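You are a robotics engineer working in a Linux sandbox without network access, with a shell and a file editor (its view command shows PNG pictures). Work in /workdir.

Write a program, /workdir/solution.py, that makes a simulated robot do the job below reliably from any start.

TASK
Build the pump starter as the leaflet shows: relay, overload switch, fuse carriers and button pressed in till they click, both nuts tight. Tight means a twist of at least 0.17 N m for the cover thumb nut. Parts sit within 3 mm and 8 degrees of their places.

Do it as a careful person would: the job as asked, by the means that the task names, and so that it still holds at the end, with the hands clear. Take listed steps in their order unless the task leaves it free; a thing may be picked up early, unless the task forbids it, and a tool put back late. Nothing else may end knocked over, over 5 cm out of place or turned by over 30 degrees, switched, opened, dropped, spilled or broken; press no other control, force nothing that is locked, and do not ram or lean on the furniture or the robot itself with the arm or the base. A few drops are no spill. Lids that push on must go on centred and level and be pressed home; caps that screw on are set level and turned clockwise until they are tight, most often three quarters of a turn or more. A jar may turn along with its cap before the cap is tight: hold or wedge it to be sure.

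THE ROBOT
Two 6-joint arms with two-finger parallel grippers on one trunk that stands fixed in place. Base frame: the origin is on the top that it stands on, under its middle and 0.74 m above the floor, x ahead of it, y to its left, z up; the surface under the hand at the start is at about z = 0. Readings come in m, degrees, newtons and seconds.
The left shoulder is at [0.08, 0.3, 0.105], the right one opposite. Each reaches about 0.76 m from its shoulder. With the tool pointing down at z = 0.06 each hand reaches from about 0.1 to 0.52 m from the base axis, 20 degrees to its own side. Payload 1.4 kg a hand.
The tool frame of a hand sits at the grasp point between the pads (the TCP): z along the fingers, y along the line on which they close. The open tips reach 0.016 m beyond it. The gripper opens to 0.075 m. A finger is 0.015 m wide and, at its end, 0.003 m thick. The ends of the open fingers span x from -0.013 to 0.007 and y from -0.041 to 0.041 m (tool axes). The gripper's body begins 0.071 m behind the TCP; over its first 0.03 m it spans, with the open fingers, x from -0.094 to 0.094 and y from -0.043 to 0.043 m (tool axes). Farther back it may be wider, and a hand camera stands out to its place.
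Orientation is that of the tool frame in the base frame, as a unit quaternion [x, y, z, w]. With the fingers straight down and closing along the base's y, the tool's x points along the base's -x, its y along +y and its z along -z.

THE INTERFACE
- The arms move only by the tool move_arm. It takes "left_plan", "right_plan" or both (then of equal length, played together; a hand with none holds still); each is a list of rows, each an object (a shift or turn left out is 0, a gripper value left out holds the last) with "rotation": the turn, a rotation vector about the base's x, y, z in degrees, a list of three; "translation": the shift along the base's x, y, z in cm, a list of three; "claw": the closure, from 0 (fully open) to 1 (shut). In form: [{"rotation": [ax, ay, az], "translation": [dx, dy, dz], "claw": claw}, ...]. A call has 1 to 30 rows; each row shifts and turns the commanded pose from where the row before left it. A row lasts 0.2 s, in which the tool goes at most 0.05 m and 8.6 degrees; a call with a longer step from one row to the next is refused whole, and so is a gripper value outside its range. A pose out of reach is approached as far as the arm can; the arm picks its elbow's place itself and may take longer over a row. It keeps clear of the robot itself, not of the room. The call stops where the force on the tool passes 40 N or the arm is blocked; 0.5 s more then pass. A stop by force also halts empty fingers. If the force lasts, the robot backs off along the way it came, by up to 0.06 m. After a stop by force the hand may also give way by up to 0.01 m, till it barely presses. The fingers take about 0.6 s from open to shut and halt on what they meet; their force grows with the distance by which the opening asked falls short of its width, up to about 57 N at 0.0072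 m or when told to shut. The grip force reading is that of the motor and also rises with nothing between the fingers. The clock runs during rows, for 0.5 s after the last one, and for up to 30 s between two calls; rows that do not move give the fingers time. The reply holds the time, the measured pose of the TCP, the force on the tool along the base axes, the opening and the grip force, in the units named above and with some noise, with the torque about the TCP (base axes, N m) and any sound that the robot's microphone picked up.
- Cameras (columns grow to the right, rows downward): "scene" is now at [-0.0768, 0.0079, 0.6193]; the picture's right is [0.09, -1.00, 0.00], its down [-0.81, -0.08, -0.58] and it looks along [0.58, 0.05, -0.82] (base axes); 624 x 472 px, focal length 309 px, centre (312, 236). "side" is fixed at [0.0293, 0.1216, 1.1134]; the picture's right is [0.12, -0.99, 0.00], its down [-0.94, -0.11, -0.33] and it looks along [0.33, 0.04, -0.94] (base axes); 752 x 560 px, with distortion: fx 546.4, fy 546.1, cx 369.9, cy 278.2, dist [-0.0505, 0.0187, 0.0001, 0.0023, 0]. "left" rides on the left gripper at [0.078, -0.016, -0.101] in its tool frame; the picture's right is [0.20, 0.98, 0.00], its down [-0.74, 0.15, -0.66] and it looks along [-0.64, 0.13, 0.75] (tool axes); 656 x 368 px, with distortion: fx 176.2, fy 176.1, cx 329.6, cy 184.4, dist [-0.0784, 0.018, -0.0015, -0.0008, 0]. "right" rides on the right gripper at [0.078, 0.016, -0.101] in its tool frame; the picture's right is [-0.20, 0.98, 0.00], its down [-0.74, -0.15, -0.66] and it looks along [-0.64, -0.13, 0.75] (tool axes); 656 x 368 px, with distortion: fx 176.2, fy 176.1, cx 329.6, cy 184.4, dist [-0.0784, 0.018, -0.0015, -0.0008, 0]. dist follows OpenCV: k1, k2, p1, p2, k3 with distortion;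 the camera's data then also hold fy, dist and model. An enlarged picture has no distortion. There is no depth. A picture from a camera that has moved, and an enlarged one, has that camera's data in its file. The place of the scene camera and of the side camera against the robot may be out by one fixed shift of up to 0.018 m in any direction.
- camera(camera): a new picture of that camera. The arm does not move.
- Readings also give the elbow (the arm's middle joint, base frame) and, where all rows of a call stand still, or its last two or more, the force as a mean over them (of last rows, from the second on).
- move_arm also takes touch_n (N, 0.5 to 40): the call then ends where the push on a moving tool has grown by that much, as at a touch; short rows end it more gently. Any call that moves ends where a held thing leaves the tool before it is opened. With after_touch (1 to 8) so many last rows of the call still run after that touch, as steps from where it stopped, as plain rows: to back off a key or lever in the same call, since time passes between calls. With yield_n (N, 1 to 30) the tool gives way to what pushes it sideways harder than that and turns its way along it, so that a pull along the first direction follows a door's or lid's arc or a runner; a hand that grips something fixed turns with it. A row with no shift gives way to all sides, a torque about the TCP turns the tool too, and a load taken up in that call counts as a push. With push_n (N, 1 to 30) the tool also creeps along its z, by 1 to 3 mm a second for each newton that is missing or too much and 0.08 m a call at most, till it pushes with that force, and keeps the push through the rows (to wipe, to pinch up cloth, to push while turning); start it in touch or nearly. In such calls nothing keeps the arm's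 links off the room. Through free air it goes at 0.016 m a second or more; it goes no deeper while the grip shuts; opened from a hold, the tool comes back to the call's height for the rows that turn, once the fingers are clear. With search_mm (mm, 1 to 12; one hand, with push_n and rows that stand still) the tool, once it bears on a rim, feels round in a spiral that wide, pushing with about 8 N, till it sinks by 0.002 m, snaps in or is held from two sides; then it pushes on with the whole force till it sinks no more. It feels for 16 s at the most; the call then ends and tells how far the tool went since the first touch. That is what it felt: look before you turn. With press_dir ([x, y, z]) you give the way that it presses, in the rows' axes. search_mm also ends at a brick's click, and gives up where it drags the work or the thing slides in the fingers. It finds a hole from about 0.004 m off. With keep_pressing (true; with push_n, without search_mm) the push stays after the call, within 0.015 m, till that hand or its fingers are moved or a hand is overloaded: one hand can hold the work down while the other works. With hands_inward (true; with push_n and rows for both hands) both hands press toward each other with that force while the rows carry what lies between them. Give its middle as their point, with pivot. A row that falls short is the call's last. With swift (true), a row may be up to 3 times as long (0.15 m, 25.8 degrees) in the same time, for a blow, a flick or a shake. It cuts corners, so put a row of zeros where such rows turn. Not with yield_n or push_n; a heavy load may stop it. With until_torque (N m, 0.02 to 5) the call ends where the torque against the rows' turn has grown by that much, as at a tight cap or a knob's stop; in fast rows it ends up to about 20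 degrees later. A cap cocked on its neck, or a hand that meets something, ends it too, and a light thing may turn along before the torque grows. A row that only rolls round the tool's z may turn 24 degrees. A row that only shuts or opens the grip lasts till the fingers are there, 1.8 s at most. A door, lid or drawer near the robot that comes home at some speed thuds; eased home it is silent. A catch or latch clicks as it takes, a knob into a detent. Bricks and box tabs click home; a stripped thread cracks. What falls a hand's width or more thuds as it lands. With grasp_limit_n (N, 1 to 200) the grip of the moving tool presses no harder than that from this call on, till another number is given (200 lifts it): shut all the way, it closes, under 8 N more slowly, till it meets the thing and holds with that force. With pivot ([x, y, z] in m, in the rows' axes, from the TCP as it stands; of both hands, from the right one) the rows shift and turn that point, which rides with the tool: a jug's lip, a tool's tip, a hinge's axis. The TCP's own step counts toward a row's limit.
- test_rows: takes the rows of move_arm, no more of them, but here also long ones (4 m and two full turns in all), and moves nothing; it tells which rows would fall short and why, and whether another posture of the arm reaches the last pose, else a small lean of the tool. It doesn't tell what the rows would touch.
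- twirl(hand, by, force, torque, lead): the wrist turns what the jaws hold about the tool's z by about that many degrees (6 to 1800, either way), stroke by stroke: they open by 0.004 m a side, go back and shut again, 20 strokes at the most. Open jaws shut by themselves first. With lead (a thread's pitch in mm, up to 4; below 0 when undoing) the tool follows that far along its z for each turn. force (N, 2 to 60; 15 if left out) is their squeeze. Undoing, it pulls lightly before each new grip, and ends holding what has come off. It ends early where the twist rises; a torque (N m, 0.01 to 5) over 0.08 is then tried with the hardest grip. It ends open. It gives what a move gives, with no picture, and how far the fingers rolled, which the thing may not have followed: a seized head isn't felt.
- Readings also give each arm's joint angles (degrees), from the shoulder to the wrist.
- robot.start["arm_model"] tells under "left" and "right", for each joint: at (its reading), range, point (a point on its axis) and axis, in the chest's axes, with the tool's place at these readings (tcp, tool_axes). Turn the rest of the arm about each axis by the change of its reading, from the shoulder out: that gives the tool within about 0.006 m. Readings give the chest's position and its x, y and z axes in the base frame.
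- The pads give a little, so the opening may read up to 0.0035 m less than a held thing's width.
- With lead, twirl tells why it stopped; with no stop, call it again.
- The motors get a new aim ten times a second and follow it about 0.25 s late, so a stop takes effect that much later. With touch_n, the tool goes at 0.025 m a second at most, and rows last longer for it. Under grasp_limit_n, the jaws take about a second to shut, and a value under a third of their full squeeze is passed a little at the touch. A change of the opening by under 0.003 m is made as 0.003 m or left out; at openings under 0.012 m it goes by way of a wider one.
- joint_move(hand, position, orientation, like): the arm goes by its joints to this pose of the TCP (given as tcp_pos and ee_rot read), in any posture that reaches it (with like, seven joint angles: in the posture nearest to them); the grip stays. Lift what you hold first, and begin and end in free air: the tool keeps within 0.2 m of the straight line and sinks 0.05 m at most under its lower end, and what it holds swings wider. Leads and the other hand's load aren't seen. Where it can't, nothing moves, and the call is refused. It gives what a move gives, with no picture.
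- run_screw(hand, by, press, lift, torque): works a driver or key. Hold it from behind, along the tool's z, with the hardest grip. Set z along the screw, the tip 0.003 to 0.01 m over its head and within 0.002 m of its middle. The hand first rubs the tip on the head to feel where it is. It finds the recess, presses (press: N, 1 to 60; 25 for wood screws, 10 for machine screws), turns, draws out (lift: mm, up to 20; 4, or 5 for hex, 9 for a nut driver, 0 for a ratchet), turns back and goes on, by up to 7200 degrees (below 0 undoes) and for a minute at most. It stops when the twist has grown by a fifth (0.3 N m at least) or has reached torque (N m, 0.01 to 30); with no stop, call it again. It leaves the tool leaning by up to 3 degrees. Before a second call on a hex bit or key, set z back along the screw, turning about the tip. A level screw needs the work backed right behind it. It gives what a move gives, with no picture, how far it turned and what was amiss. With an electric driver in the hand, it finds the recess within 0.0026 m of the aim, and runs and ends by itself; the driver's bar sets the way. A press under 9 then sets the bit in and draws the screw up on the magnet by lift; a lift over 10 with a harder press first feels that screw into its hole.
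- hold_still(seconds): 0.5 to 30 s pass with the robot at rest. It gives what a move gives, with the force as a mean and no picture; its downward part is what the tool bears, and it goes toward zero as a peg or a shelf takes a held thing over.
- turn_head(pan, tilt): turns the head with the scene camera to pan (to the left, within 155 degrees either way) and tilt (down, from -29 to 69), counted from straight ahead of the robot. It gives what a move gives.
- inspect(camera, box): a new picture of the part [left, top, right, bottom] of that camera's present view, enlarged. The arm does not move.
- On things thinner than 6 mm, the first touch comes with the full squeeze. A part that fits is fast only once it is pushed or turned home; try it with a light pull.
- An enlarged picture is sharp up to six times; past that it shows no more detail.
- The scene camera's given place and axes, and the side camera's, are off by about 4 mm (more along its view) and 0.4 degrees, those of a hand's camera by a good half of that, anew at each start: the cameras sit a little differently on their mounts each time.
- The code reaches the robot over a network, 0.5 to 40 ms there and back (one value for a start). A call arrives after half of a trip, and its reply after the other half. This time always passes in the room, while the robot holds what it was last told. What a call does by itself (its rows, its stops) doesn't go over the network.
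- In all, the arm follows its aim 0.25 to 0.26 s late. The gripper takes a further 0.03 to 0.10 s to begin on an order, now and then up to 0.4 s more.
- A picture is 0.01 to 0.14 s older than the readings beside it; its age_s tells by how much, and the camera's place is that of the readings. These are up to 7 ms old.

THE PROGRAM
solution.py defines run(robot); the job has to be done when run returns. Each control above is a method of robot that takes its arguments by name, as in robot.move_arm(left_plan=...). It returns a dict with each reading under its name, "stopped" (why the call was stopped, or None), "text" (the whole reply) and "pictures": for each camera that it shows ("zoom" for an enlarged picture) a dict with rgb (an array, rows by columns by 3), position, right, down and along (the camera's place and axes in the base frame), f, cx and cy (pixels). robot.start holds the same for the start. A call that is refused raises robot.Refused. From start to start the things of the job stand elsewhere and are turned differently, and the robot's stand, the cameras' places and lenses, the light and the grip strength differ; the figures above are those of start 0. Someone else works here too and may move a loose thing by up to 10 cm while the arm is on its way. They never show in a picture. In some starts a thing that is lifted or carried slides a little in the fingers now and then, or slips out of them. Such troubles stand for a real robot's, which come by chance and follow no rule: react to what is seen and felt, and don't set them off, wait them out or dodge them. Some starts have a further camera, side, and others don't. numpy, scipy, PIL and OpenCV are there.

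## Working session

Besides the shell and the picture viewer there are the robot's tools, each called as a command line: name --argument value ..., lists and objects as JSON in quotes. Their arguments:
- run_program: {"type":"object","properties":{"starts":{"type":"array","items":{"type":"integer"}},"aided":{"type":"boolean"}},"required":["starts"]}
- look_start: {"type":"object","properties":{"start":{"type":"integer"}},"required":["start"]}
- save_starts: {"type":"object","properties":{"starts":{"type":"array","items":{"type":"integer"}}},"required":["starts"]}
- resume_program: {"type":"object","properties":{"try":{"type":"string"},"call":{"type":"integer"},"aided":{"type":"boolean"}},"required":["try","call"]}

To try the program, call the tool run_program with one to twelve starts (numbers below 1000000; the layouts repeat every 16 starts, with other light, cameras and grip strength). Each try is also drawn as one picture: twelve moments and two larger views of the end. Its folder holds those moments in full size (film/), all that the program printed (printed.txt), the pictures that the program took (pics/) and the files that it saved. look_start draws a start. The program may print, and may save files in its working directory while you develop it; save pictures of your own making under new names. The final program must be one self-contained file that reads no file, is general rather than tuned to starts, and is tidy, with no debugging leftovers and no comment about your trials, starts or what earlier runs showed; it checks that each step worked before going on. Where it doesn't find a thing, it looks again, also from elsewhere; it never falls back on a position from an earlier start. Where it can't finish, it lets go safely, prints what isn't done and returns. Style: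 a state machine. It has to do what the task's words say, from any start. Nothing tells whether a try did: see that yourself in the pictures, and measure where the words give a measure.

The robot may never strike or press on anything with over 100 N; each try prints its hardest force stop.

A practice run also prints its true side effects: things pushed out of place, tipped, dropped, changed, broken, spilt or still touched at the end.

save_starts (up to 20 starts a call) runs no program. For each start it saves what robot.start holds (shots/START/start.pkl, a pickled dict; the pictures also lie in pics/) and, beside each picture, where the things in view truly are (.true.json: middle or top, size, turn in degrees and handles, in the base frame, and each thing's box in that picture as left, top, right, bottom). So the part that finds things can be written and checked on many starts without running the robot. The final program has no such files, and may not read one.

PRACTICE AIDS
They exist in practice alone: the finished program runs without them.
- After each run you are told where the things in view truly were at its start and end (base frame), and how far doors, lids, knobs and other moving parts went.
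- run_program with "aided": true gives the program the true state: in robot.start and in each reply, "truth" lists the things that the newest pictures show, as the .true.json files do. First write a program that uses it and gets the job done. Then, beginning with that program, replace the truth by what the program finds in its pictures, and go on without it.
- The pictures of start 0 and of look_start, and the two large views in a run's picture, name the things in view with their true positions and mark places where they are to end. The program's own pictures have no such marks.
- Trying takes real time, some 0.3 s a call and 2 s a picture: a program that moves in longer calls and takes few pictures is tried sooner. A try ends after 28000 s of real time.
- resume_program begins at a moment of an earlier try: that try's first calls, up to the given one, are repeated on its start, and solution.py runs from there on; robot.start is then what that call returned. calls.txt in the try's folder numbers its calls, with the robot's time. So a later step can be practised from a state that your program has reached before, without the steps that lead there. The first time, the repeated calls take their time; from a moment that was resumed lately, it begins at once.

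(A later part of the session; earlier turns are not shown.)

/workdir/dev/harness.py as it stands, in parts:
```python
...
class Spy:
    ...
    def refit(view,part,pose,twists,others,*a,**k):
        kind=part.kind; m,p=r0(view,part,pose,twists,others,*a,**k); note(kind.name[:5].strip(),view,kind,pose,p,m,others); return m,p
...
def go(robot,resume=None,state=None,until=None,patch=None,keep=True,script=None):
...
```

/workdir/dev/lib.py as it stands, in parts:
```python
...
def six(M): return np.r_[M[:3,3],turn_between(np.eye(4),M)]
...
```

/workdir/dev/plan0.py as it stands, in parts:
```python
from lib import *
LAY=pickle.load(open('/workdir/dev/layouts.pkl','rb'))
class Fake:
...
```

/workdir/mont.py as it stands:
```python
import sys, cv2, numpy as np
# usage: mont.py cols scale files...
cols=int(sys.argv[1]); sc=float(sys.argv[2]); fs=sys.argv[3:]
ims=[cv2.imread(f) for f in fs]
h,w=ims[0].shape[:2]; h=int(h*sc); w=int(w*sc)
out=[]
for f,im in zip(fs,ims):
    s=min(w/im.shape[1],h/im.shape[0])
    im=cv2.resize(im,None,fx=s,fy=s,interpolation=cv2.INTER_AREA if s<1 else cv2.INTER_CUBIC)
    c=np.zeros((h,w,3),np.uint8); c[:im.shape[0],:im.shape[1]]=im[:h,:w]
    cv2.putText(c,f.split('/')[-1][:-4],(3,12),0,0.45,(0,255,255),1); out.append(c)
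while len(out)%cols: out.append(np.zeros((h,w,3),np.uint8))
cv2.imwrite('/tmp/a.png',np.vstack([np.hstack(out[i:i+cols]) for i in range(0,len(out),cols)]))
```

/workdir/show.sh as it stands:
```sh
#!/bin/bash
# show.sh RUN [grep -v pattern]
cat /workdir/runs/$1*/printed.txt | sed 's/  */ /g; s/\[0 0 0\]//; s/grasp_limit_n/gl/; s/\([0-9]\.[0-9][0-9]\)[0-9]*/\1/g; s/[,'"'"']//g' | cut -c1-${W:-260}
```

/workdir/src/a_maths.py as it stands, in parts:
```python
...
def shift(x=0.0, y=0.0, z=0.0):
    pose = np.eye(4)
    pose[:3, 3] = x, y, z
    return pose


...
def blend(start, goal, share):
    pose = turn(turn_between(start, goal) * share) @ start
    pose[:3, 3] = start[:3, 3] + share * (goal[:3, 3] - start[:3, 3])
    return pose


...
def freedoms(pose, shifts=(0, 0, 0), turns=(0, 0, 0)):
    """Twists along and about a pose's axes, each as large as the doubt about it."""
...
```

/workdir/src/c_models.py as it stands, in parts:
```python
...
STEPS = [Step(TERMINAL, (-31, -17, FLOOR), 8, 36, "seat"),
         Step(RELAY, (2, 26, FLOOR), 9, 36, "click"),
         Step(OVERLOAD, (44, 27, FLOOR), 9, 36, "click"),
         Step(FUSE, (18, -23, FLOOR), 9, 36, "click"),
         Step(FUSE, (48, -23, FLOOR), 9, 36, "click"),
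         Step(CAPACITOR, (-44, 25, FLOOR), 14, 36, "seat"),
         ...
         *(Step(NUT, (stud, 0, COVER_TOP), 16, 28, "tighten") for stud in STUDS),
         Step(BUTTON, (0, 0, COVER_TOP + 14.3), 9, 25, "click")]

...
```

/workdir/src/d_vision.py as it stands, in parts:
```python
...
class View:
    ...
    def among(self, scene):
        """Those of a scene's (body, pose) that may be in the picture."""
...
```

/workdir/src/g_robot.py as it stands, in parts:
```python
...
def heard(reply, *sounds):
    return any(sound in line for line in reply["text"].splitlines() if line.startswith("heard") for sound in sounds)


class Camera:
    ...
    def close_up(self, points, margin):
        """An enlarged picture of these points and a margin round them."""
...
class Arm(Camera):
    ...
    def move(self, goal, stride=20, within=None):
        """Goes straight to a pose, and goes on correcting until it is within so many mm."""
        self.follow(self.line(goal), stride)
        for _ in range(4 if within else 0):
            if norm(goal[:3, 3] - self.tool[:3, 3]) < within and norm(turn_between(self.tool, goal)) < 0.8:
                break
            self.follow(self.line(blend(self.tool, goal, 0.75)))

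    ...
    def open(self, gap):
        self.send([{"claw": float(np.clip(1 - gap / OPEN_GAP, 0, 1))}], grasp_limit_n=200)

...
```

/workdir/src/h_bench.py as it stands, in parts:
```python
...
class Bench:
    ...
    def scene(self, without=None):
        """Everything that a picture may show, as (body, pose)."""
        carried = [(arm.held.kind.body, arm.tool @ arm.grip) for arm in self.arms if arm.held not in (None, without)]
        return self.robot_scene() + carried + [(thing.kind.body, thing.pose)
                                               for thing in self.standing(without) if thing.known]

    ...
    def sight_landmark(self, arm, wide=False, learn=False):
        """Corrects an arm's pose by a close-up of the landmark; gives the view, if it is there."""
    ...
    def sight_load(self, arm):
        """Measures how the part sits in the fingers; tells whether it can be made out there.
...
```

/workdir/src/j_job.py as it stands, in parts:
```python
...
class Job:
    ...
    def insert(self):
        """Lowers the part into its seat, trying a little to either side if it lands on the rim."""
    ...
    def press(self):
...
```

```bash
cd /workdir; W=330 ./show.sh 026 | grep -v 'l n1 ' | grep -v '^\(right\|left_j\|left_e\|chest\|head\|time\|left_tcp\|left_fi\)' 
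```

```text
 fit 0102_1_lid 0.91 [ 1.32 -0.06 0.58 0.86 -1.19 0.41] 487
 fit 0103_2_thumb 0.67 [-2.07 1.44 -1.75 -2.15 -4.32 -0.03] 
 fit 0103_3_thumb 0.75 [-0.27 0.43 -0.09 -4.45 -6.88 -0.09] 
[ 1.37 0.32 -0.52 -1.1 -2.67 50.71] [ 1.24 0.24 13.01 -44.57 -166.54 2.41]
 #104 l n26 [ 2.9 -1. 0. ] {until_torque: 0.15} -> t360 [377. 136.7 100.6] F [-9.0 3.3 -0.6] T [-0.19 -0.09 0.07] g22.7/28 
TURNED 0 0.15 -49.9 [ 0.12 -2.08 -0.45] None
 #107 l n15 [-1.5 2.7 -0.2] -> t365 [377.9 143. 100.1] F [4.8 -3.5 1.5] T [-0.03 0.04 -0.09] g32.7/0 
BACK 50.4 [ 1.66 3.71 -0.83]
 #109 l n26 [ 0.1 -4.2 0.5] {until_torque: 0.15} -> t376 [376.8 134.2 100. ] F [-0.7 -2.6 0.2] T [0.13 0.08 0.09] g22.4/26 
TURNED 1 0.15 -50.1 [ 0.81 -4.29 -0.86] None
 #112 l n15 [0.1 6. 0.3] -> t380 [375.6 142.8 100.5] F [7.3 -5.4 1.5] T [0.06 0.09 -0.09] g32.4/0 
BACK 50.2 [-0.71 2.86 -0.52]
 #114 l n26 [ 1.5 -4.2 0.1] {until_torque: 0.15} -> t392 [376.8 135.9 99.9] F [-3.9 1.3 0.3] T [-0.02 0.26 0.1] g22.4/26 
TURNED 2 0.15 -50.0 [ 0.13 -3.81 -0.93] None
 #117 l n15 [-1.2 3.8 0.4] -> t396 [375.4 142.8 101.9] F [-6.6 2.1 -2.8] T [0.11 0.05 -0.05] g32.4/0 
BACK 49.8 [-0.88 2.8 0.91]
 #119 l n26 [ 1.5 -4.1 -1.6] {until_torque: 0.2} -> t407 [376.7 135.8 101.8] F [0.4 -2.6 1.6] T [0.08 0.03 0.1] g22.1/27 
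TURNED 3 0.2 -50.1 [-0.06 -4.41 0.97] None
 #122 l n15 [-1.5 3.8 -0.7] -> t412 [376.3 142.7 100. ] F [2.4 -1.5 0.3] T [-0.13 0.04 -0.07] g32.1/0 
BACK 50.2 [ 0.07 3.17 -0.99]
 #124 l n26 [ 2.3 -3.9 0.4] {until_torque: 0.2} -> t422 [377. 136.8 99.5] F [-0.8 -0.8 -0.3] T [-0.01 0.12 0.06] g22.7/27 
TURNED 4 0.2 -50.0 [ 0. -3.38 -1.3 ] None
 #127 l n15 [-0.8 3.5 -0.4] -> t426 [379.1 142.8 100.7] F [2.3 -1.2 0.8] T [-0.05 0.03 -0.06] g32.7/0 
BACK 50.0 [ 2.79 3.91 -0.29]
 #129 l n26 [-0.6 -4.1 -0.7] {until_torque: 0.3} -> t436 [376.3 134.2 100.6] F [-0.7 -1.0 -0.2] T [0.01 0.12 0.04] g22.7/28 
TURNED 5 0.3 -50.2 [ 0.22 -5.04 -0.2 ] None
 #132 l n15 [ 0.2 4.7 -0. ] -> t440 [376.3 142.2 99.8] F [8.6 -3.2 2.1] T [-0.04 0.15 -0.07] g32.7/0 
BACK 50.3 [ 0.16 2.49 -1.2 ]
 #134 l n26 [ 1.4 -4. 0.7] {until_torque: 0.3} -> t450 [376.7 137.5 99.8] F [5.2 -4.9 1.5] T [0.07 0.08 0.31] g22.4/26 
TURNED 6 0.3 -49.1 [-0.51 -2.74 -1.09] None
 #137 l n15 [-1.4 3.6 1.2] -> t454 [375.8 142.6 101.5] F [4.4 -1.9 1.1] T [-0.06 0.13 -0.11] g32.4/0 
BACK 49.6 [-0.42 2.72 0.52]
 #139 l n25 [ 2. -4.2 -1.1] {until_torque: 0.4} -> t460 [378.3 136. 101.1] F [0.8 0.0 0.5] T [0.01 -0.15 0.02] g22.1/42 stopped in row 9 (left hand): the torque grew by the amount asked; the commanded pose is now the measured one 
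TURNED 7 0.4 20.2 [ 3.51 -3.81 0.24] stopped in row 9 (left hand): the torque grew by the amount asked; the commanded pose is now the measured one
left_force: [0.8 0.0 0.5]
left_wrist_torque: [0.01 -0.15 0.02]
left joints allow a turn about the tools z of: [120.0 -120.0]
stopped in row 9 (left hand): the torque grew by the amount asked; the commanded pose is now the measured one
 #142 l n5 [-1.5 6.4 -0.4] -> t462 [376.9 141.7 100.8] F [6.0 -3.2 2.8] T [0.05 0.05 -0.07] g32.1/0 
BACK 50.0 [ 1.38 2.14 -0.06]
 #144 l n26 [ 1.9 -3.5 -0. ] {until_torque: 0.5} -> t471 [382.5 117.9 101.4] F [0.0 0.0 -0.6] T [-0.09 0.0 -0.03] g0.0/0 stopped in row 23 (left hand): the held thing left the tool; the commanded pose is now the measured one 
TURNED 8 0.5 -36.7 [ 11.6 -19.17 1.17] stopped in row 23 (left hand): the held thing left the tool; the commanded pose is now the measured one
left_force: [0.0 0.0 -0.6]
left_wrist_torque: [-0.09 0.0 -0.03]
left joints allow a turn about the tools z of: [60.0 -180.0]
stopped in row 23 (left hand): the held thing left the tool; the commanded pose is now the measured one
 #147 l n14 [-6.1 23. -0.7] -> t475 [374.9 142.2 99.5] F [6.2 -3.8 1.1] T [-0.06 0.1 -0.02] g32.1/0 
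BACK 50.4 [-0.78 2.04 -1.41]
 #149 l n26 [ 2.7 -3.8 0.7] {until_torque: 0.7} -> t484 [384.8 119.5 102.4] F [-0.9 -0.1 -1.5] T [-0.12 -0.03 0.01] g0.0/43 stopped in row 21 (left hand): the held thing left the tool; the commanded pose is now the measured one 
TURNED 9 0.7 -29.2 [ 13.75 -16.92 2.24] stopped in row 21 (left hand): the held thing left the tool; the commanded pose is now the measured one
left_force: [-0.9 -0.1 -1.5]
left_wrist_torque: [-0.12 -0.03 0.01]
left joints allow a turn about the tools z of: [70.0 -170.0]
stopped in row 21 (left hand): the held thing left the tool; the commanded pose is now the measured one
 #152 l n13 [-8.2 22. -1.9] -> t488 [373.7 142.2 99.8] F [3.8 -2.3 1.8] T [-0.04 0.12 -0.12] g32.1/0 
BACK 50.1 [-2.03 1.8 -1.11]
 #154 l n26 [ 4.6 -3.8 0.7] {until_torque: 1.0} -> t496 [379.6 117.3 102.1] F [-0.4 -0.1 -0.2] T [-0.1 -0.01 -0.01] g0.0/44 stopped in row 25 (left hand): the held thing left the tool; the commanded pose is now the measured one 
TURNED 10 1.0 -44.5 [ 8.75 -20.68 2.03] stopped in row 25 (left hand): the held thing left the tool; the commanded pose is now the measured one
left_force: [-0.4 -0.1 -0.2]
left_wrist_torque: [-0.1 -0.01 -0.01]
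left joints allow a turn about the tools z of: [50.0 -190.0]
stopped in row 25 (left hand): the held thing left the tool; the commanded pose is now the measured one
 #157 l n15 [-3.3 23.7 -1.5] -> t501 [374.8 142.4 98.9] F [3.1 -1.6 1.4] T [-0.07 0.09 -0.11] g32.1/0 
BACK 50.0 [-0.92 2.35 -2.02]
 #159 l n26 [ 3.7 -3.8 1.7] {until_torque: 1.5} -> t509 [381.4 117.4 101.2] F [0.2 -0.1 -0.2] T [-0.11 -0.03 -0.02] g0.0/43 stopped in row 24 (left hand): the held thing left the tool; the commanded pose is now the measured one 
TURNED 11 1.5 -42.6 [ 10.6 -20.1 1.21] stopped in row 24 (left hand): the held thing left the tool; the commanded pose is now the measured one
left_force: [0.2 -0.1 -0.2]
left_wrist_torque: [-0.11 -0.03 -0.02]
left joints allow a turn about the tools z of: [60.0 -180.0]
stopped in row 24 (left hand): the held thing left the tool; the commanded pose is now the measured one
 #162 l n15 [-4.5 24.8 -0.2] -> t513 [372.9 142.4 99.7] F [2.0 -1.1 1.2] T [-0.05 0.1 -0.06] g32.1/0 
BACK 50.2 [-2.81 2.06 -1.31]
END 306s calls 163
 
```

```bash
cd /workdir
sed -i 's/Step(BUTTON, (0, 0, COVER_TOP + 14.3), 9, 25, "click")/Step(BUTTON, (0, 0, COVER_TOP + 15.8), 8, 25, "click")/' src/c_models.py
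cat > solution.py <<'E'
import sys; sys.path.insert(0,'/workdir/dev')
from harness import *
def patch(job): job.todo=list(STEPS[11:])
def run(robot):
    go(robot,resume=('023',86),state='choose',patch=patch,until=lambda j,n:n=='insert')
E
```

```text
(no output)
```

resume_program --try "023_start0" --call 86

```text
start 0: the program ran to its end; ended at 176 s after 16 calls; force stops 0; side effects: sb button is still touched; picture: runs/027_start0/film.png
truly, at the start (base frame, m): run capacitor middle [0.505, 0.277, 0.031], turned 12.0 degrees; terminal block middle [0.397, 0.207, 0.011], turned 154.0 degrees; cable grommet middle [0.504, 0.134, 0.011], turned -146.0 degrees; cable grommet middle [0.459, 0.109, 0.011], turned 121.0 degrees; starter cover middle [0.24, -0.116, 0.032], turned -131.0 degrees; start relay middle [0.385, 0.335, 0.011], turned 153.0 degrees; overload switch middle [0.341, 0.422, 0.009], turned -15.0 degrees; fuse carrier middle [0.473, 0.224, 0.007], turned -145.0 degrees; fuse carrier middle [0.286, 0.261, 0.007], turned 115.0 degrees; cover thumb nut middle [0.394, 0.038, 0.009], turned -100.0 degrees; cover thumb nut middle [0.367, -0.025, 0.009], turned 103.0 degrees; stop button middle [0.194, 0.087, 0.008], turned 29.0 degrees; leaflet middle [0.522, -0.148, 0.133], turned -133.0 degrees
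truly, at the end (base frame, m): run capacitor middle [0.505, 0.277, 0.031], turned 12.0 degrees; terminal block middle [0.397, 0.207, 0.011], turned 154.0 degrees; cable grommet middle [0.504, 0.134, 0.011], turned -146.0 degrees; starter cover middle [0.326, 0.085, 0.072], turned -135.0 degrees; start relay middle [0.385, 0.335, 0.011], turned 153.0 degrees; overload switch middle [0.341, 0.422, 0.009], turned -15.0 degrees; fuse carrier middle [0.473, 0.224, 0.007], turned -145.0 degrees; fuse carrier middle [0.286, 0.261, 0.007], turned 115.0 degrees; cover thumb nut middle [0.367, -0.025, 0.009], turned 103.0 degrees; stop button middle [0.326, 0.087, 0.118], turned 42.0 degrees; leaflet middle [0.522, -0.148, 0.133], turned -133.0 degrees
```

```bash
cd /workdir; W=160 ./show.sh 027; f=runs/027_start0/fits; python mont.py 3 0.66 $(ls $f/*.jpg | awk -F_ '{if(!s[$2]++)print}' | tail -9)
```

```text
[86] 0s CHOOSE button 
[86] 1s APPROACH button left cost 12 final True tilt 24
 #87 l n1  [0.41] {gl: 200} -> t160 [328.4 94.1 125.5] F [-0.18 0.42 -0.65] T [0.02 -0.02 0.02] g44.0/0 
 #88 l n10 [-131.3 4.8 -52.8] -> t163 [196.7 97.9 74.5] F [2.3 -1.6 0.7] T [-0.01 0.05 -0.02] g44.0/0 
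 fit 0090_1_butto 0.92 [ 0.57 0.03 -0.29 -0. -0.12 -0.82] 
[90] 6s GRIP button 
 #91 l n2 [ 1.7 1.4 -31.9] -> t164 [199.3 99.6 44.3] F [-0.4 -0.5 2.5] T [0.05 0.08 0.08] g44.0/0 
 #92 l n4 [ -4.1 -1.9 -26. ] -> t166 [195.8 98.3 18. ] F [0.7 -0.1 0.5] T [0.05 -0.01 -0.03] g44.0/0 
 #93 l n1  [1.0] {gl: 45.0} -> t167 [195.5 98. 17.6] F [1.11 -0.26 1.4] T [0.06 0.02 -0.05] g26.7/45 
 #94 l n4 [ 3. 1. 35.2] -> t168 [196.7 100.1 49.2] F [-0.4 -0.1 -1.7] T [-0.01 -0.05 0.03] g26.7/44 
 fit 0095_2_butto 0.83 [ 1.36 -0.73 0.7 -1.15 -1.95 0.03] 
[95] 12s CHOOSE button 
[95] 12s PRESENT button left cost 8 final True tilt 22
 #96 l n16 [127.7 -7.6 113.9] -> t173 [323.7 93.6 165.7] F [-2.0 0.6 -1.4] T [0.06 -0.01 -0.01] g26.7/44 
 fit 0097_3_lid 0.88 [ 1.41 0.82 0.05 0.15 -0.17 -0.05] 654
 fit 0098_4_butto 0.76 [-0.74 0.2 -0.58 1.3 2.45 0.04] 
 #99 l n2 [ -1.2 1.8 -25.6] -> t174 [324.4 92.8 139.6] F [1.6 1.1 -0.6] T [-0.04 0.02 -0.13] g26.7/43 
 #100 l n1 [ 0.1 4.7 -0.3] -> t175 [325. 95.5 139.2] F [-3.3 1.5 -1.8] T [0.09 -0.03 -0.08] g26.7/44 
 #101 l n2 [ -1.3 -2.3 -11.5] -> t176 [323.2 95.5 128.1] F [2.0 -0.4 0.7] T [-0.02 0.03 -0.01] g26.7/43 
 fit 0102_5_lid 0.90 [-0.8 -0.51 -0.39 -0.06 -0.05 -0.14] 487
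[102] 28s INSERT button 
END 28s calls 102
 
```

View /tmp/a.png

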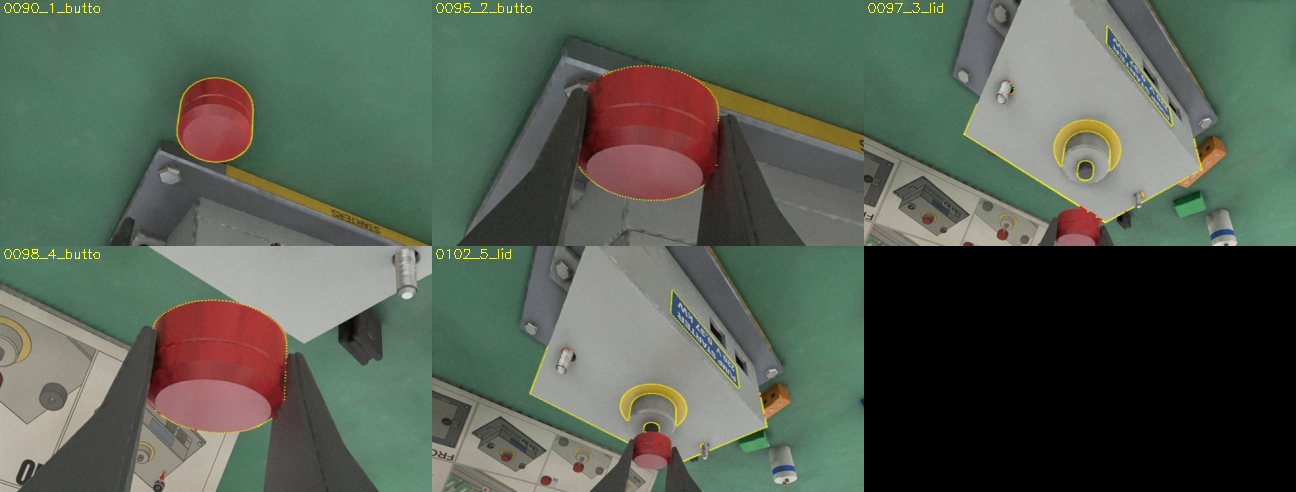

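```bash
cd /workdir; cat > solution.py <<'E'
import sys; sys.path.insert(0,'/workdir/dev')
from harness import *
def script(job,spy):
    b,arm=job.bench,job.arm; T=job.transfer.target; H=b.housing.pose
    def rel(): return six(inv(T)@arm.tool@arm.grip)
    def to(x,y,z,stride=20,n=1,tol=0.5):
        goal=T@shift(x,y,z)@inv(arm.grip)
        for k in range(n):
            arm.move(blend(arm.tool,goal,0.85 if n>1 else 1),stride)
            r=rel()
            if abs(r[0]-x)<tol and abs(r[1]-y)<tol and abs(r[2]-z)<1.2: break
    print('grip',six(arm.grip),'T',six(inv(H)@T))
    for x,y in ((2.4,0),(-2.4,0),(0,2.4),(0,-2.4),(1.2,0),(-1.2,0),(0,1.2),(0,-1.2),(0,0)):
        to(x,y,12,n=2); b.sight_landmark(arm); to(x,y,10.5,n=4,stride=1.2); print('ABOVE',x,y,rel())
        to(x,y,0,stride=1.2); r=rel();  print('RESULT',x,y,r)
        if x==y==0: break
        arm.move(shift(z=22-rel()[2])@arm.tool,3); b.sight_load(arm); print('grip',six(arm.grip))
    for f in (10,18,26):
        r=arm.press(f); print('PRESSED',f,rel()); b.sight_landmark(arm); b.sight_load(arm); print('SEEN',rel())
        if heard(r,'snap','click'): break
    arm.open(40); arm.move(shift(z=30)@arm.tool)
    b.sight_landmark(arm); v=arm.close_up(T[:3,3],30); cv2.imwrite('a.png',v.rgb[...,::-1])
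    m,p=refit(v,job.part,T,freedoms(T,(1,1,3),(1,1,0)),v.among(b.scene(job.part)));
    v=b.head.close_up(T[:3,3],30); cv2.imwrite('b.png',v.rgb[...,::-1])
def run(robot):
    go(robot,resume=('027',102),script=script)
E
```

```text
(no output)
```

resume_program --try "027_start0" --call 102

```text
start 0: the program ran to its end; ended at 262 s after 83 calls; force stops 0; side effects: none; picture: runs/028_start0/film.png
truly, at the start (base frame, m): run capacitor middle [0.505, 0.277, 0.031], turned 12.0 degrees; terminal block middle [0.397, 0.207, 0.011], turned 154.0 degrees; cable grommet middle [0.504, 0.134, 0.011], turned -146.0 degrees; cable grommet middle [0.459, 0.109, 0.011], turned 121.0 degrees; starter cover middle [0.24, -0.116, 0.032], turned -131.0 degrees; start relay middle [0.385, 0.335, 0.011], turned 153.0 degrees; overload switch middle [0.341, 0.422, 0.009], turned -15.0 degrees; fuse carrier middle [0.473, 0.224, 0.007], turned -145.0 degrees; fuse carrier middle [0.286, 0.261, 0.007], turned 115.0 degrees; cover thumb nut middle [0.394, 0.038, 0.009], turned -100.0 degrees; cover thumb nut middle [0.367, -0.025, 0.009], turned 103.0 degrees; stop button middle [0.194, 0.087, 0.008], turned 29.0 degrees; leaflet middle [0.522, -0.148, 0.133], turned -133.0 degrees
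truly, at the end (base frame, m): run capacitor middle [0.505, 0.277, 0.031], turned 12.0 degrees; terminal block middle [0.397, 0.207, 0.011], turned 154.0 degrees; cable grommet middle [0.504, 0.134, 0.011], turned -146.0 degrees; starter cover middle [0.325, 0.086, 0.072], turned -135.0 degrees; start relay middle [0.385, 0.335, 0.011], turned 153.0 degrees; overload switch middle [0.341, 0.422, 0.009], turned -15.0 degrees; fuse carrier middle [0.473, 0.224, 0.007], turned -145.0 degrees; fuse carrier middle [0.286, 0.261, 0.007], turned 115.0 degrees; cover thumb nut middle [0.394, 0.038, 0.009], turned -100.0 degrees; cover thumb nut middle [0.367, -0.025, 0.009], turned 103.0 degrees; stop button middle [0.325, 0.086, 0.104], turned 45.0 degrees; leaflet middle [0.522, -0.148, 0.133], turned -133.0 degrees
```

```bash
cd /workdir; W=320 ./show.sh 028 | grep -v ' fit ' | awk '!/^ #/ || /heard|touch_n/'; W=100 ./show.sh 028 | tail -6; r=runs/028_start0; python mont.py 2 0.8 $r/a.png $r/b.png
```

```text
grip [ -1.44 -0.2 14.14 -40.97 -150.75 8.68] T [ 0. 0. 104.8 0. 0. 150. ]
ABOVE 2.4 0 [ 2.7 -0.39 11.61 -0.02 -0.02 -0.1 ]
RESULT 2.4 0 [ 3.52 -1.29 6.84 -0.97 -0.8 -0.09]
grip [ -1.83 -0.2 13.08 -41.46 -152.3 8.6 ]
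ABOVE -2.4 0 [-2.31 0.45 9.79 0.22 0.13 0.04]
RESULT -2.4 0 [-1.72 -0.41 7.78 -0.44 -0.27 0.2 ]
grip [ -1.83 -0.2 13.08 -41.46 -152.3 8.6 ]
ABOVE 0 2.4 [-0.15 2.69 10.37 -0.13 -0.12 0.02]
RESULT 0 2.4 [ 0.02 2.25 7.38 -0.4 -0.31 -0.11]
grip [ -1.83 -0.2 13.08 -41.46 -152.3 8.6 ]
ABOVE 0 -2.4 [ 0.25 -2.67 10.64 0.02 0.12 0.19]
RESULT 0 -2.4 [ 0.22 -1.89 6.24 0.09 0. -0.06]
grip [ -1.83 -0.2 13.08 -41.46 -152.3 8.6 ]
ABOVE 1.2 0 [ 1.48 0.09 10.48 -0.02 -0.1 -0.04]
RESULT 1.2 0 [ 0.61 -0.27 5.29 -0.16 0.23 -0.11]
grip [ -1.84 -0.15 13.17 -41.49 -152.16 8.71]
ABOVE -1.2 0 [-1. -0.06 11.33 0.04 -0.03 -0.06]
RESULT -1.2 0 [-0.58 -0.19 0.79 -0.18 -0.25 -0.02]
grip [ -1.84 -0.15 13.17 -41.49 -152.16 8.71]
ABOVE 0 1.2 [0.03 2.32 9.78 0.24 0.33 0.26]
RESULT 0 1.2 [ 0.59 -0.88 5.47 -0.75 -0.61 -0.44]
grip [ -1.84 -0.15 13.17 -41.49 -152.16 8.71]
ABOVE 0 -1.2 [ 0.48 -1.49 10.28 -0.04 -0.01 0.1 ]
RESULT 0 -1.2 [ 0.19 -1.1 5.83 -0.43 -0.27 -0.01]
grip [ -1.84 -0.15 13.17 -41.49 -152.16 8.71]
ABOVE 0 0 [ 0.59 -0.85 10.64 -0.21 -0.14 0. ]
RESULT 0 0 [-0.08 -0.58 1.7 -0.01 -0.04 -0.08]
 #178 l n30 [ 0. 0. -90.] {touch_n: 10} -> t259 [323.5 95.1 113.5] F [-0.2 0.0 -1.0] T [0.07 0.07 -0.02] g26.7/44 stopped in row 5 (left hand): the force on the tool changed by as much as was asked; the commanded pose now li heard: snap
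PRESSED 10 [ 0.78 -0.61 0.45 -0.37 -0.5 0. ]
SEEN [ 0.39 -0.28 -1.12 -3.87 -6.25 0.35]
END 238s calls 185
 
SEEN [ 0.39 -0.28 -1.12 -3.87 -6.25 0.35]
 #181 l n1  [0.46] {gl: 200} -> t261 [323.6 95. 113.3] F [0.43 -1.18 0.96] T [0.03 0.01 -0.03] g39.7
 #182 l n2 [ 0.3 0.9 31.6] -> t262 [324.1 95.1 142.3] F [-1.5 2.2 -3.1] T [-0.04 -0.01 0.01] g39.7/0
 fit 0183_2_lid 0.81 [-0.63 0.07 -0.36 -0.06 0.08 0.23] 524
END 238s calls 185
 
```

View /tmp/a.png

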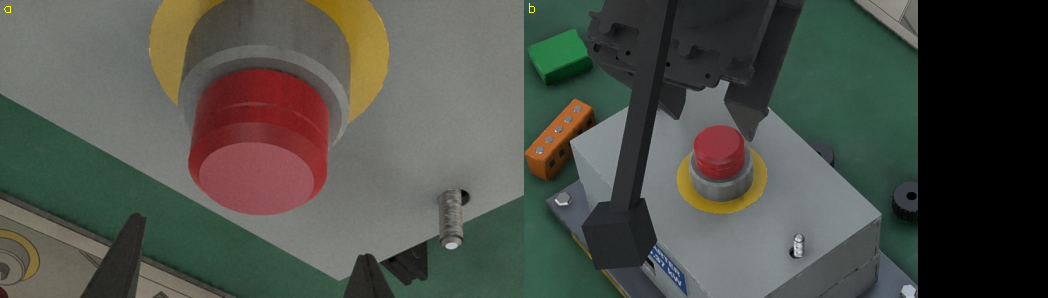

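```bash
cd /workdir
cat src/e_kinematics.py; cat dev/plan0.py dev/plan1.py
```

```text
# --------------------------------------------------------------------------------------------
# The robot's build
# --------------------------------------------------------------------------------------------

SIGN = {"left": 1, "right": -1}
LOWEST = np.array([-148.0, -88, 2, -88, 2, -118])
HIGHEST = np.array([173.0, 118, 175, 88, 178, 118])
UPPER_ARM, FOREARM, WRIST, HAND = 264.0, (245.0, 60.0), 74.0, (44.0, 166.3)
OPEN_GAP, TIP = 75.0, 15.2
DOWN = ry(180)


def shoulder(side):
    return np.array([60.0, 300.0 * SIGN[side], 105.0])


def hinge(axis, angles, origin=(0, 0, 0)):
    """Poses turned about a coordinate axis, one for each angle."""
    angles = np.radians(angles)
    poses = np.zeros(np.shape(angles) + (4, 4))
    a, b = (axis + 1) % 3, (axis + 2) % 3
    poses[..., axis, axis] = poses[..., 3, 3] = 1
    poses[..., a, a] = poses[..., b, b] = np.cos(angles)
    poses[..., b, a] = np.sin(angles)
    poses[..., a, b] = -np.sin(angles)
    poses[..., :3, 3] = origin
    return poses


def links(side, joints):
    """The poses of the six links and of the tool, for one or many sets of joint angles."""
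    q, sign = np.moveaxis(np.asarray(joints, float), -1, 0), SIGN[side]
    steps = (hinge(2, -sign * q[0], shoulder(side)), hinge(1, q[1], (20, 0, 0)),
             hinge(1, q[2] - 90, (0, 0, UPPER_ARM)), hinge(1, q[3] - 90, (FOREARM[0], 0, FOREARM[1])),
             hinge(0, sign * (q[4] - 90), (0, 0, -WRIST)), hinge(2, sign * q[5]),
             shift(-HAND[0], 0, -HAND[1]) @ DOWN)
    return list(itertools.accumulate(steps, np.matmul))


def joints_for(side, poses):
    """The joint angles for one or many tool poses; not a number where the arm is too short."""
    sign = SIGN[side]
    wrist = poses[..., :3, 3] - HAND[0] * poses[..., :3, 0] - HAND[1] * poses[..., :3, 2] - shoulder(side)
    yaw = np.degrees(np.arctan2(wrist[..., 1], wrist[..., 0]))
    local = hinge(2, -yaw) @ poses
    pitch = np.arctan2(-local[..., 0, 2], -local[..., 2, 2])
    lean = np.degrees(np.arcsin(np.clip(local[..., 1, 2], -1, 1)))
    rest = hinge(0, -lean) @ hinge(1, -np.degrees(pitch)) @ local @ DOWN
    roll = np.degrees(np.arctan2(rest[..., 1, 0], rest[..., 0, 0]))
    out = np.hypot(wrist[..., 0], wrist[..., 1]) + WRIST * np.sin(pitch) - 20
    up = wrist[..., 2] + WRIST * np.cos(pitch)
    length = np.hypot(*FOREARM)
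    cosine = (out ** 2 + up ** 2 - UPPER_ARM ** 2 - length ** 2) / (2 * UPPER_ARM * length)
    bend = np.arccos(np.where(np.abs(cosine) < 1, cosine, np.nan))
    lift = np.degrees(np.arctan2(out, up) - np.arctan2(length * np.sin(bend), UPPER_ARM + length * np.cos(bend)))
    elbow = np.degrees(bend + np.arctan2(FOREARM[1], FOREARM[0]))
    return np.stack([-sign * yaw, lift, elbow, np.degrees(pitch) + 180 - lift - elbow,
                     90 + sign * lean, sign * roll], -1)


def gravity_torques(side, chain):
    """About how hard the arm's own weight loads each joint, in N m."""
    weights = ((1, (0, 0, 132), 11.8), (2, (120, 0, 54), 8.3), (3, (0, 0, -50), 4.5),
               (4, (0, 0, -5), 3.4), (5, (0, 0, -65), 6.9))
    torques = np.zeros(chain[0].shape[:-2] + (6,))
    for joint, axis, sign in ((1, 1, 1), (2, 1, 1), (3, 1, 1), (4, 0, SIGN[side])):
        about = chain[joint][..., :3, axis] * sign
        for link, centre, weight in weights[joint - 1:]:
            lever = (chain[link] @ (*centre, 1) - chain[joint][..., 3]) / 1000
            torques[..., joint] += weight * (lever[..., 0] * about[..., 1] - lever[..., 1] * about[..., 0])
    return torques


def finger_body(sign):
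    """One finger in the tool's frame, with its pad at y = 0."""
    def level(z, back, inner, outer, heel):
        return [(x, sign * y, z) for x, y in ((back, inner), (5.7, inner), (5.7, outer), (back, inner + heel))]

    levels = [level(TIP, -5.8, 0.1, 2.95, 1.2), level(-6.4, -23.1, 0.1, 6.4, 2),
              level(-28, -45.1, 2.2, 14.3, 3), level(-42, -63, 3.5, 21, 12),
              level(-53, -94, 4.5, 28, 23), level(-76, -94, 4.5, 28, 23)]
    return Body([Solid(a + b, (52, 52, 56) if i < 2 else None)
                 for i, (a, b) in enumerate(zip(levels, levels[1:]))])


def palm_body(side):
    """The gripper's body and its camera, in the tool's frame."""
    y = -17 * SIGN[side]
    stalk = [(x, v + dy, z + dz) for x, v, z in ((-18, 0, -125), (85, y, -119))
             for dy in (-6, 6) for dz in (-6, 6)]
    cube = apply(shift(89, y, -114) @ rz(-11 * SIGN[side]) @ ry(-41),
                 list(itertools.product((-12, 12), repeat=3)))
    return Body([block((-94, 8), (-48, 48), (-95, -69)), block((-94, -70), (-17, 17), (-113, -95)),
                 lathe([(31, -200), (31, -95)], None, (-HAND[0], 0), 10), Solid(stalk), Solid(cube)], berth=3)


FINGERS = {sign: finger_body(sign) for sign in (-1, 1)}
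PALMS = {side: palm_body(side) for side in SIGN}
LIMBS = {1: Body([block((-38, 38), (-50, 50), (-35, 300))], berth=10),
         2: Body([block((-38, 60), (-50, 50), (-38, 90)), block((60, 275), (-36, 36), (22, 92))], berth=10),
         3: Body([block((-38, 70), (-40, 40), (-108, 32))], berth=8)}
STAND = Body([lathe([(50, 0), (50, 30), (26, 45)], sides=12),
              Solid(apply(ry(-15), lathe([(26, 0), (26, 450)], sides=12).points))]
             + [solid for y in (-300, 300) for solid in (
                 block((22, 98), (y - 102, y + 102), (0, 22)), lathe([(50, 0), (50, 135)], None, (60, y), 12))])


def fingers_at(tool, gap):
    return [(body, tool @ shift(0, sign * gap / 2, 0)) for sign, body in FINGERS.items()]


from lib import *
LAY=pickle.load(open('/workdir/dev/layouts.pkl','rb'))
class Fake:
    def __init__(s,start):
        s.start=start; s.r=dict(start); s.pose={}; s.rows=0
        for side in SIGN:
            p=shift(*np.array(start[side+'_tcp_pos'])*1000); p[:3,:3]=Rotation.from_quat(start[side+'_ee_rot']).as_matrix(); s.pose[side]=p
    def camera(s,camera): return s.start
    def move_arm(s,**k):
        for side in SIGN:
            for row in k.get(side+'_plan',[]):
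                s.rows+=1; p=s.pose[side]; assert norm(row.get('translation',[0]))<=5 and norm(row.get('rotation',[0]))<=8.6
                q=turn(row.get('rotation',[0,0,0]))@p; q[:3,3]=p[:3,3]+np.array(row.get('translation',[0,0,0]))*10; s.pose[side]=q
                if 'claw' in row: s.r[side+'_finger_gap']=.075*(1-row['claw'])
            p=s.pose[side]; s.r[side+'_tcp_pos']=p[:3,3]/1000; s.r[side+'_ee_rot']=Rotation.from_matrix(p[:3,:3]).as_quat(); s.r[side+'_joint angles']=np.insert(joints_for(side,p),2,0)
        s.r['stopped']=None; return s.r
def bench_for(i,flip):
    L=LAY[i]; b=Bench(Fake(L['start']),[s.kind for s in STEPS]); b.housing.place(L['H']); b.mat_outline=L['outline']
    for a in b.arms: b.swing_back(a)
    for t in L['T']:
        c=np.array(t['centre'])*1000
        if t['name']=='leaflet': b.leaflet.place(shift(*c[:2])@rz(t['yaw'])@shift(0,-96.5,0)); continue
        p=[p for p in b.parts if not p.known and (p.kind.name in t['name'] if p.kind is not COVER else t['name']=='starter cover')][0]
        p.place(shift(*c[:2])@rz(t['yaw']+180*flip)@p.kind.rests[int(t['tilt']>0)])
    return b
def hover(arm,tool,hs):
    for h in hs:
        q=arm.joints_for(shift(z=h)@tool)
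        if joint_room(q)>3: return q
if __name__=='__main__':
  for i in map(int,sys.argv[1].split(',')):
   for flip in map(int,sys.argv[2]):
    b=bench_for(i,flip); out=[]; t0=time.time(); tt=0
    for step in STEPS:
        s=step.kind.name[:4]+':'
        for n in range(6):
            opts=[(Route(b,step,p).first_transfer(),p) for p in b.loose() if p.kind is step.kind]; opts=[o for o in opts if o[0]]
            if not opts: s+='FAIL'; part=[p for p in b.loose() if p.kind is step.kind][0]; part.pose=b.housing.pose@step.seat; part.fitted=True; break
            T,part=min(opts,key=lambda o:o[0].cost); a=T.arm; s+=a.side[0]+('%d'%T.cost if n==0 else '')
            t1=time.time()
            try:
                a.open(T.width+PICK_SPREAD); b.travel(a,hover(a,part.pose@T.grasp,(55,45,32))); a.held,a.grip=part,inv(T.grasp); a.open(T.width)
                b.travel(a,hover(a,T.target@T.grasp,(step.lift+25,step.lift+12,step.lift) if T.final else (55,45,32)))
            except Setback as e: s+='(NOWAY)'
            tt+=time.time()-t1; a.held=None; part.pose=T.target
            if T.final: part.fitted=True; s+='/%d'%angle_between(T.grasp[:3,2],-Z); break
        out.append(s)
    print(i,flip,*out,'%.0fs travel %.0fs rows %d'%(time.time()-t0,tt,b.head.robot.rows),flush=True)
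from plan0 import *
orig=Bench.travel
def spy(self,arm,goal,berth=25.0):
    try: return orig(self,arm,goal,berth)
    except Setback:
        cloud=self.obstacles(arm); start=arm.joints
        print('NOWAY',arm.side,'held',arm.held and arm.held.kind.name,start.round(),goal.round(),'room',self.room(arm,start,cloud),self.room(arm,goal,cloud))
        for name,a,b in (('out',start,start-(0,26,0,0,0,0)),('in',goal,goal-(0,26,0,0,0,0)),('mid',start-(0,26,0,0,0,0),goal-(0,26,0,0,0,0))):
            print('  ',name,[int(self.room(arm,a+s*(b-a),cloud)) for s in np.linspace(0,1,14)],[int(norm(arm.links(a+s*(b-a))[-1][:3,3]-arm.links(a)[-1][:3,3])) for s in (1/13,1)])
        raise
Bench.travel=spy
exec(open('plan0.py').read().split("if __name__=='__main__':")[1].replace('\n  ','\n'))
```

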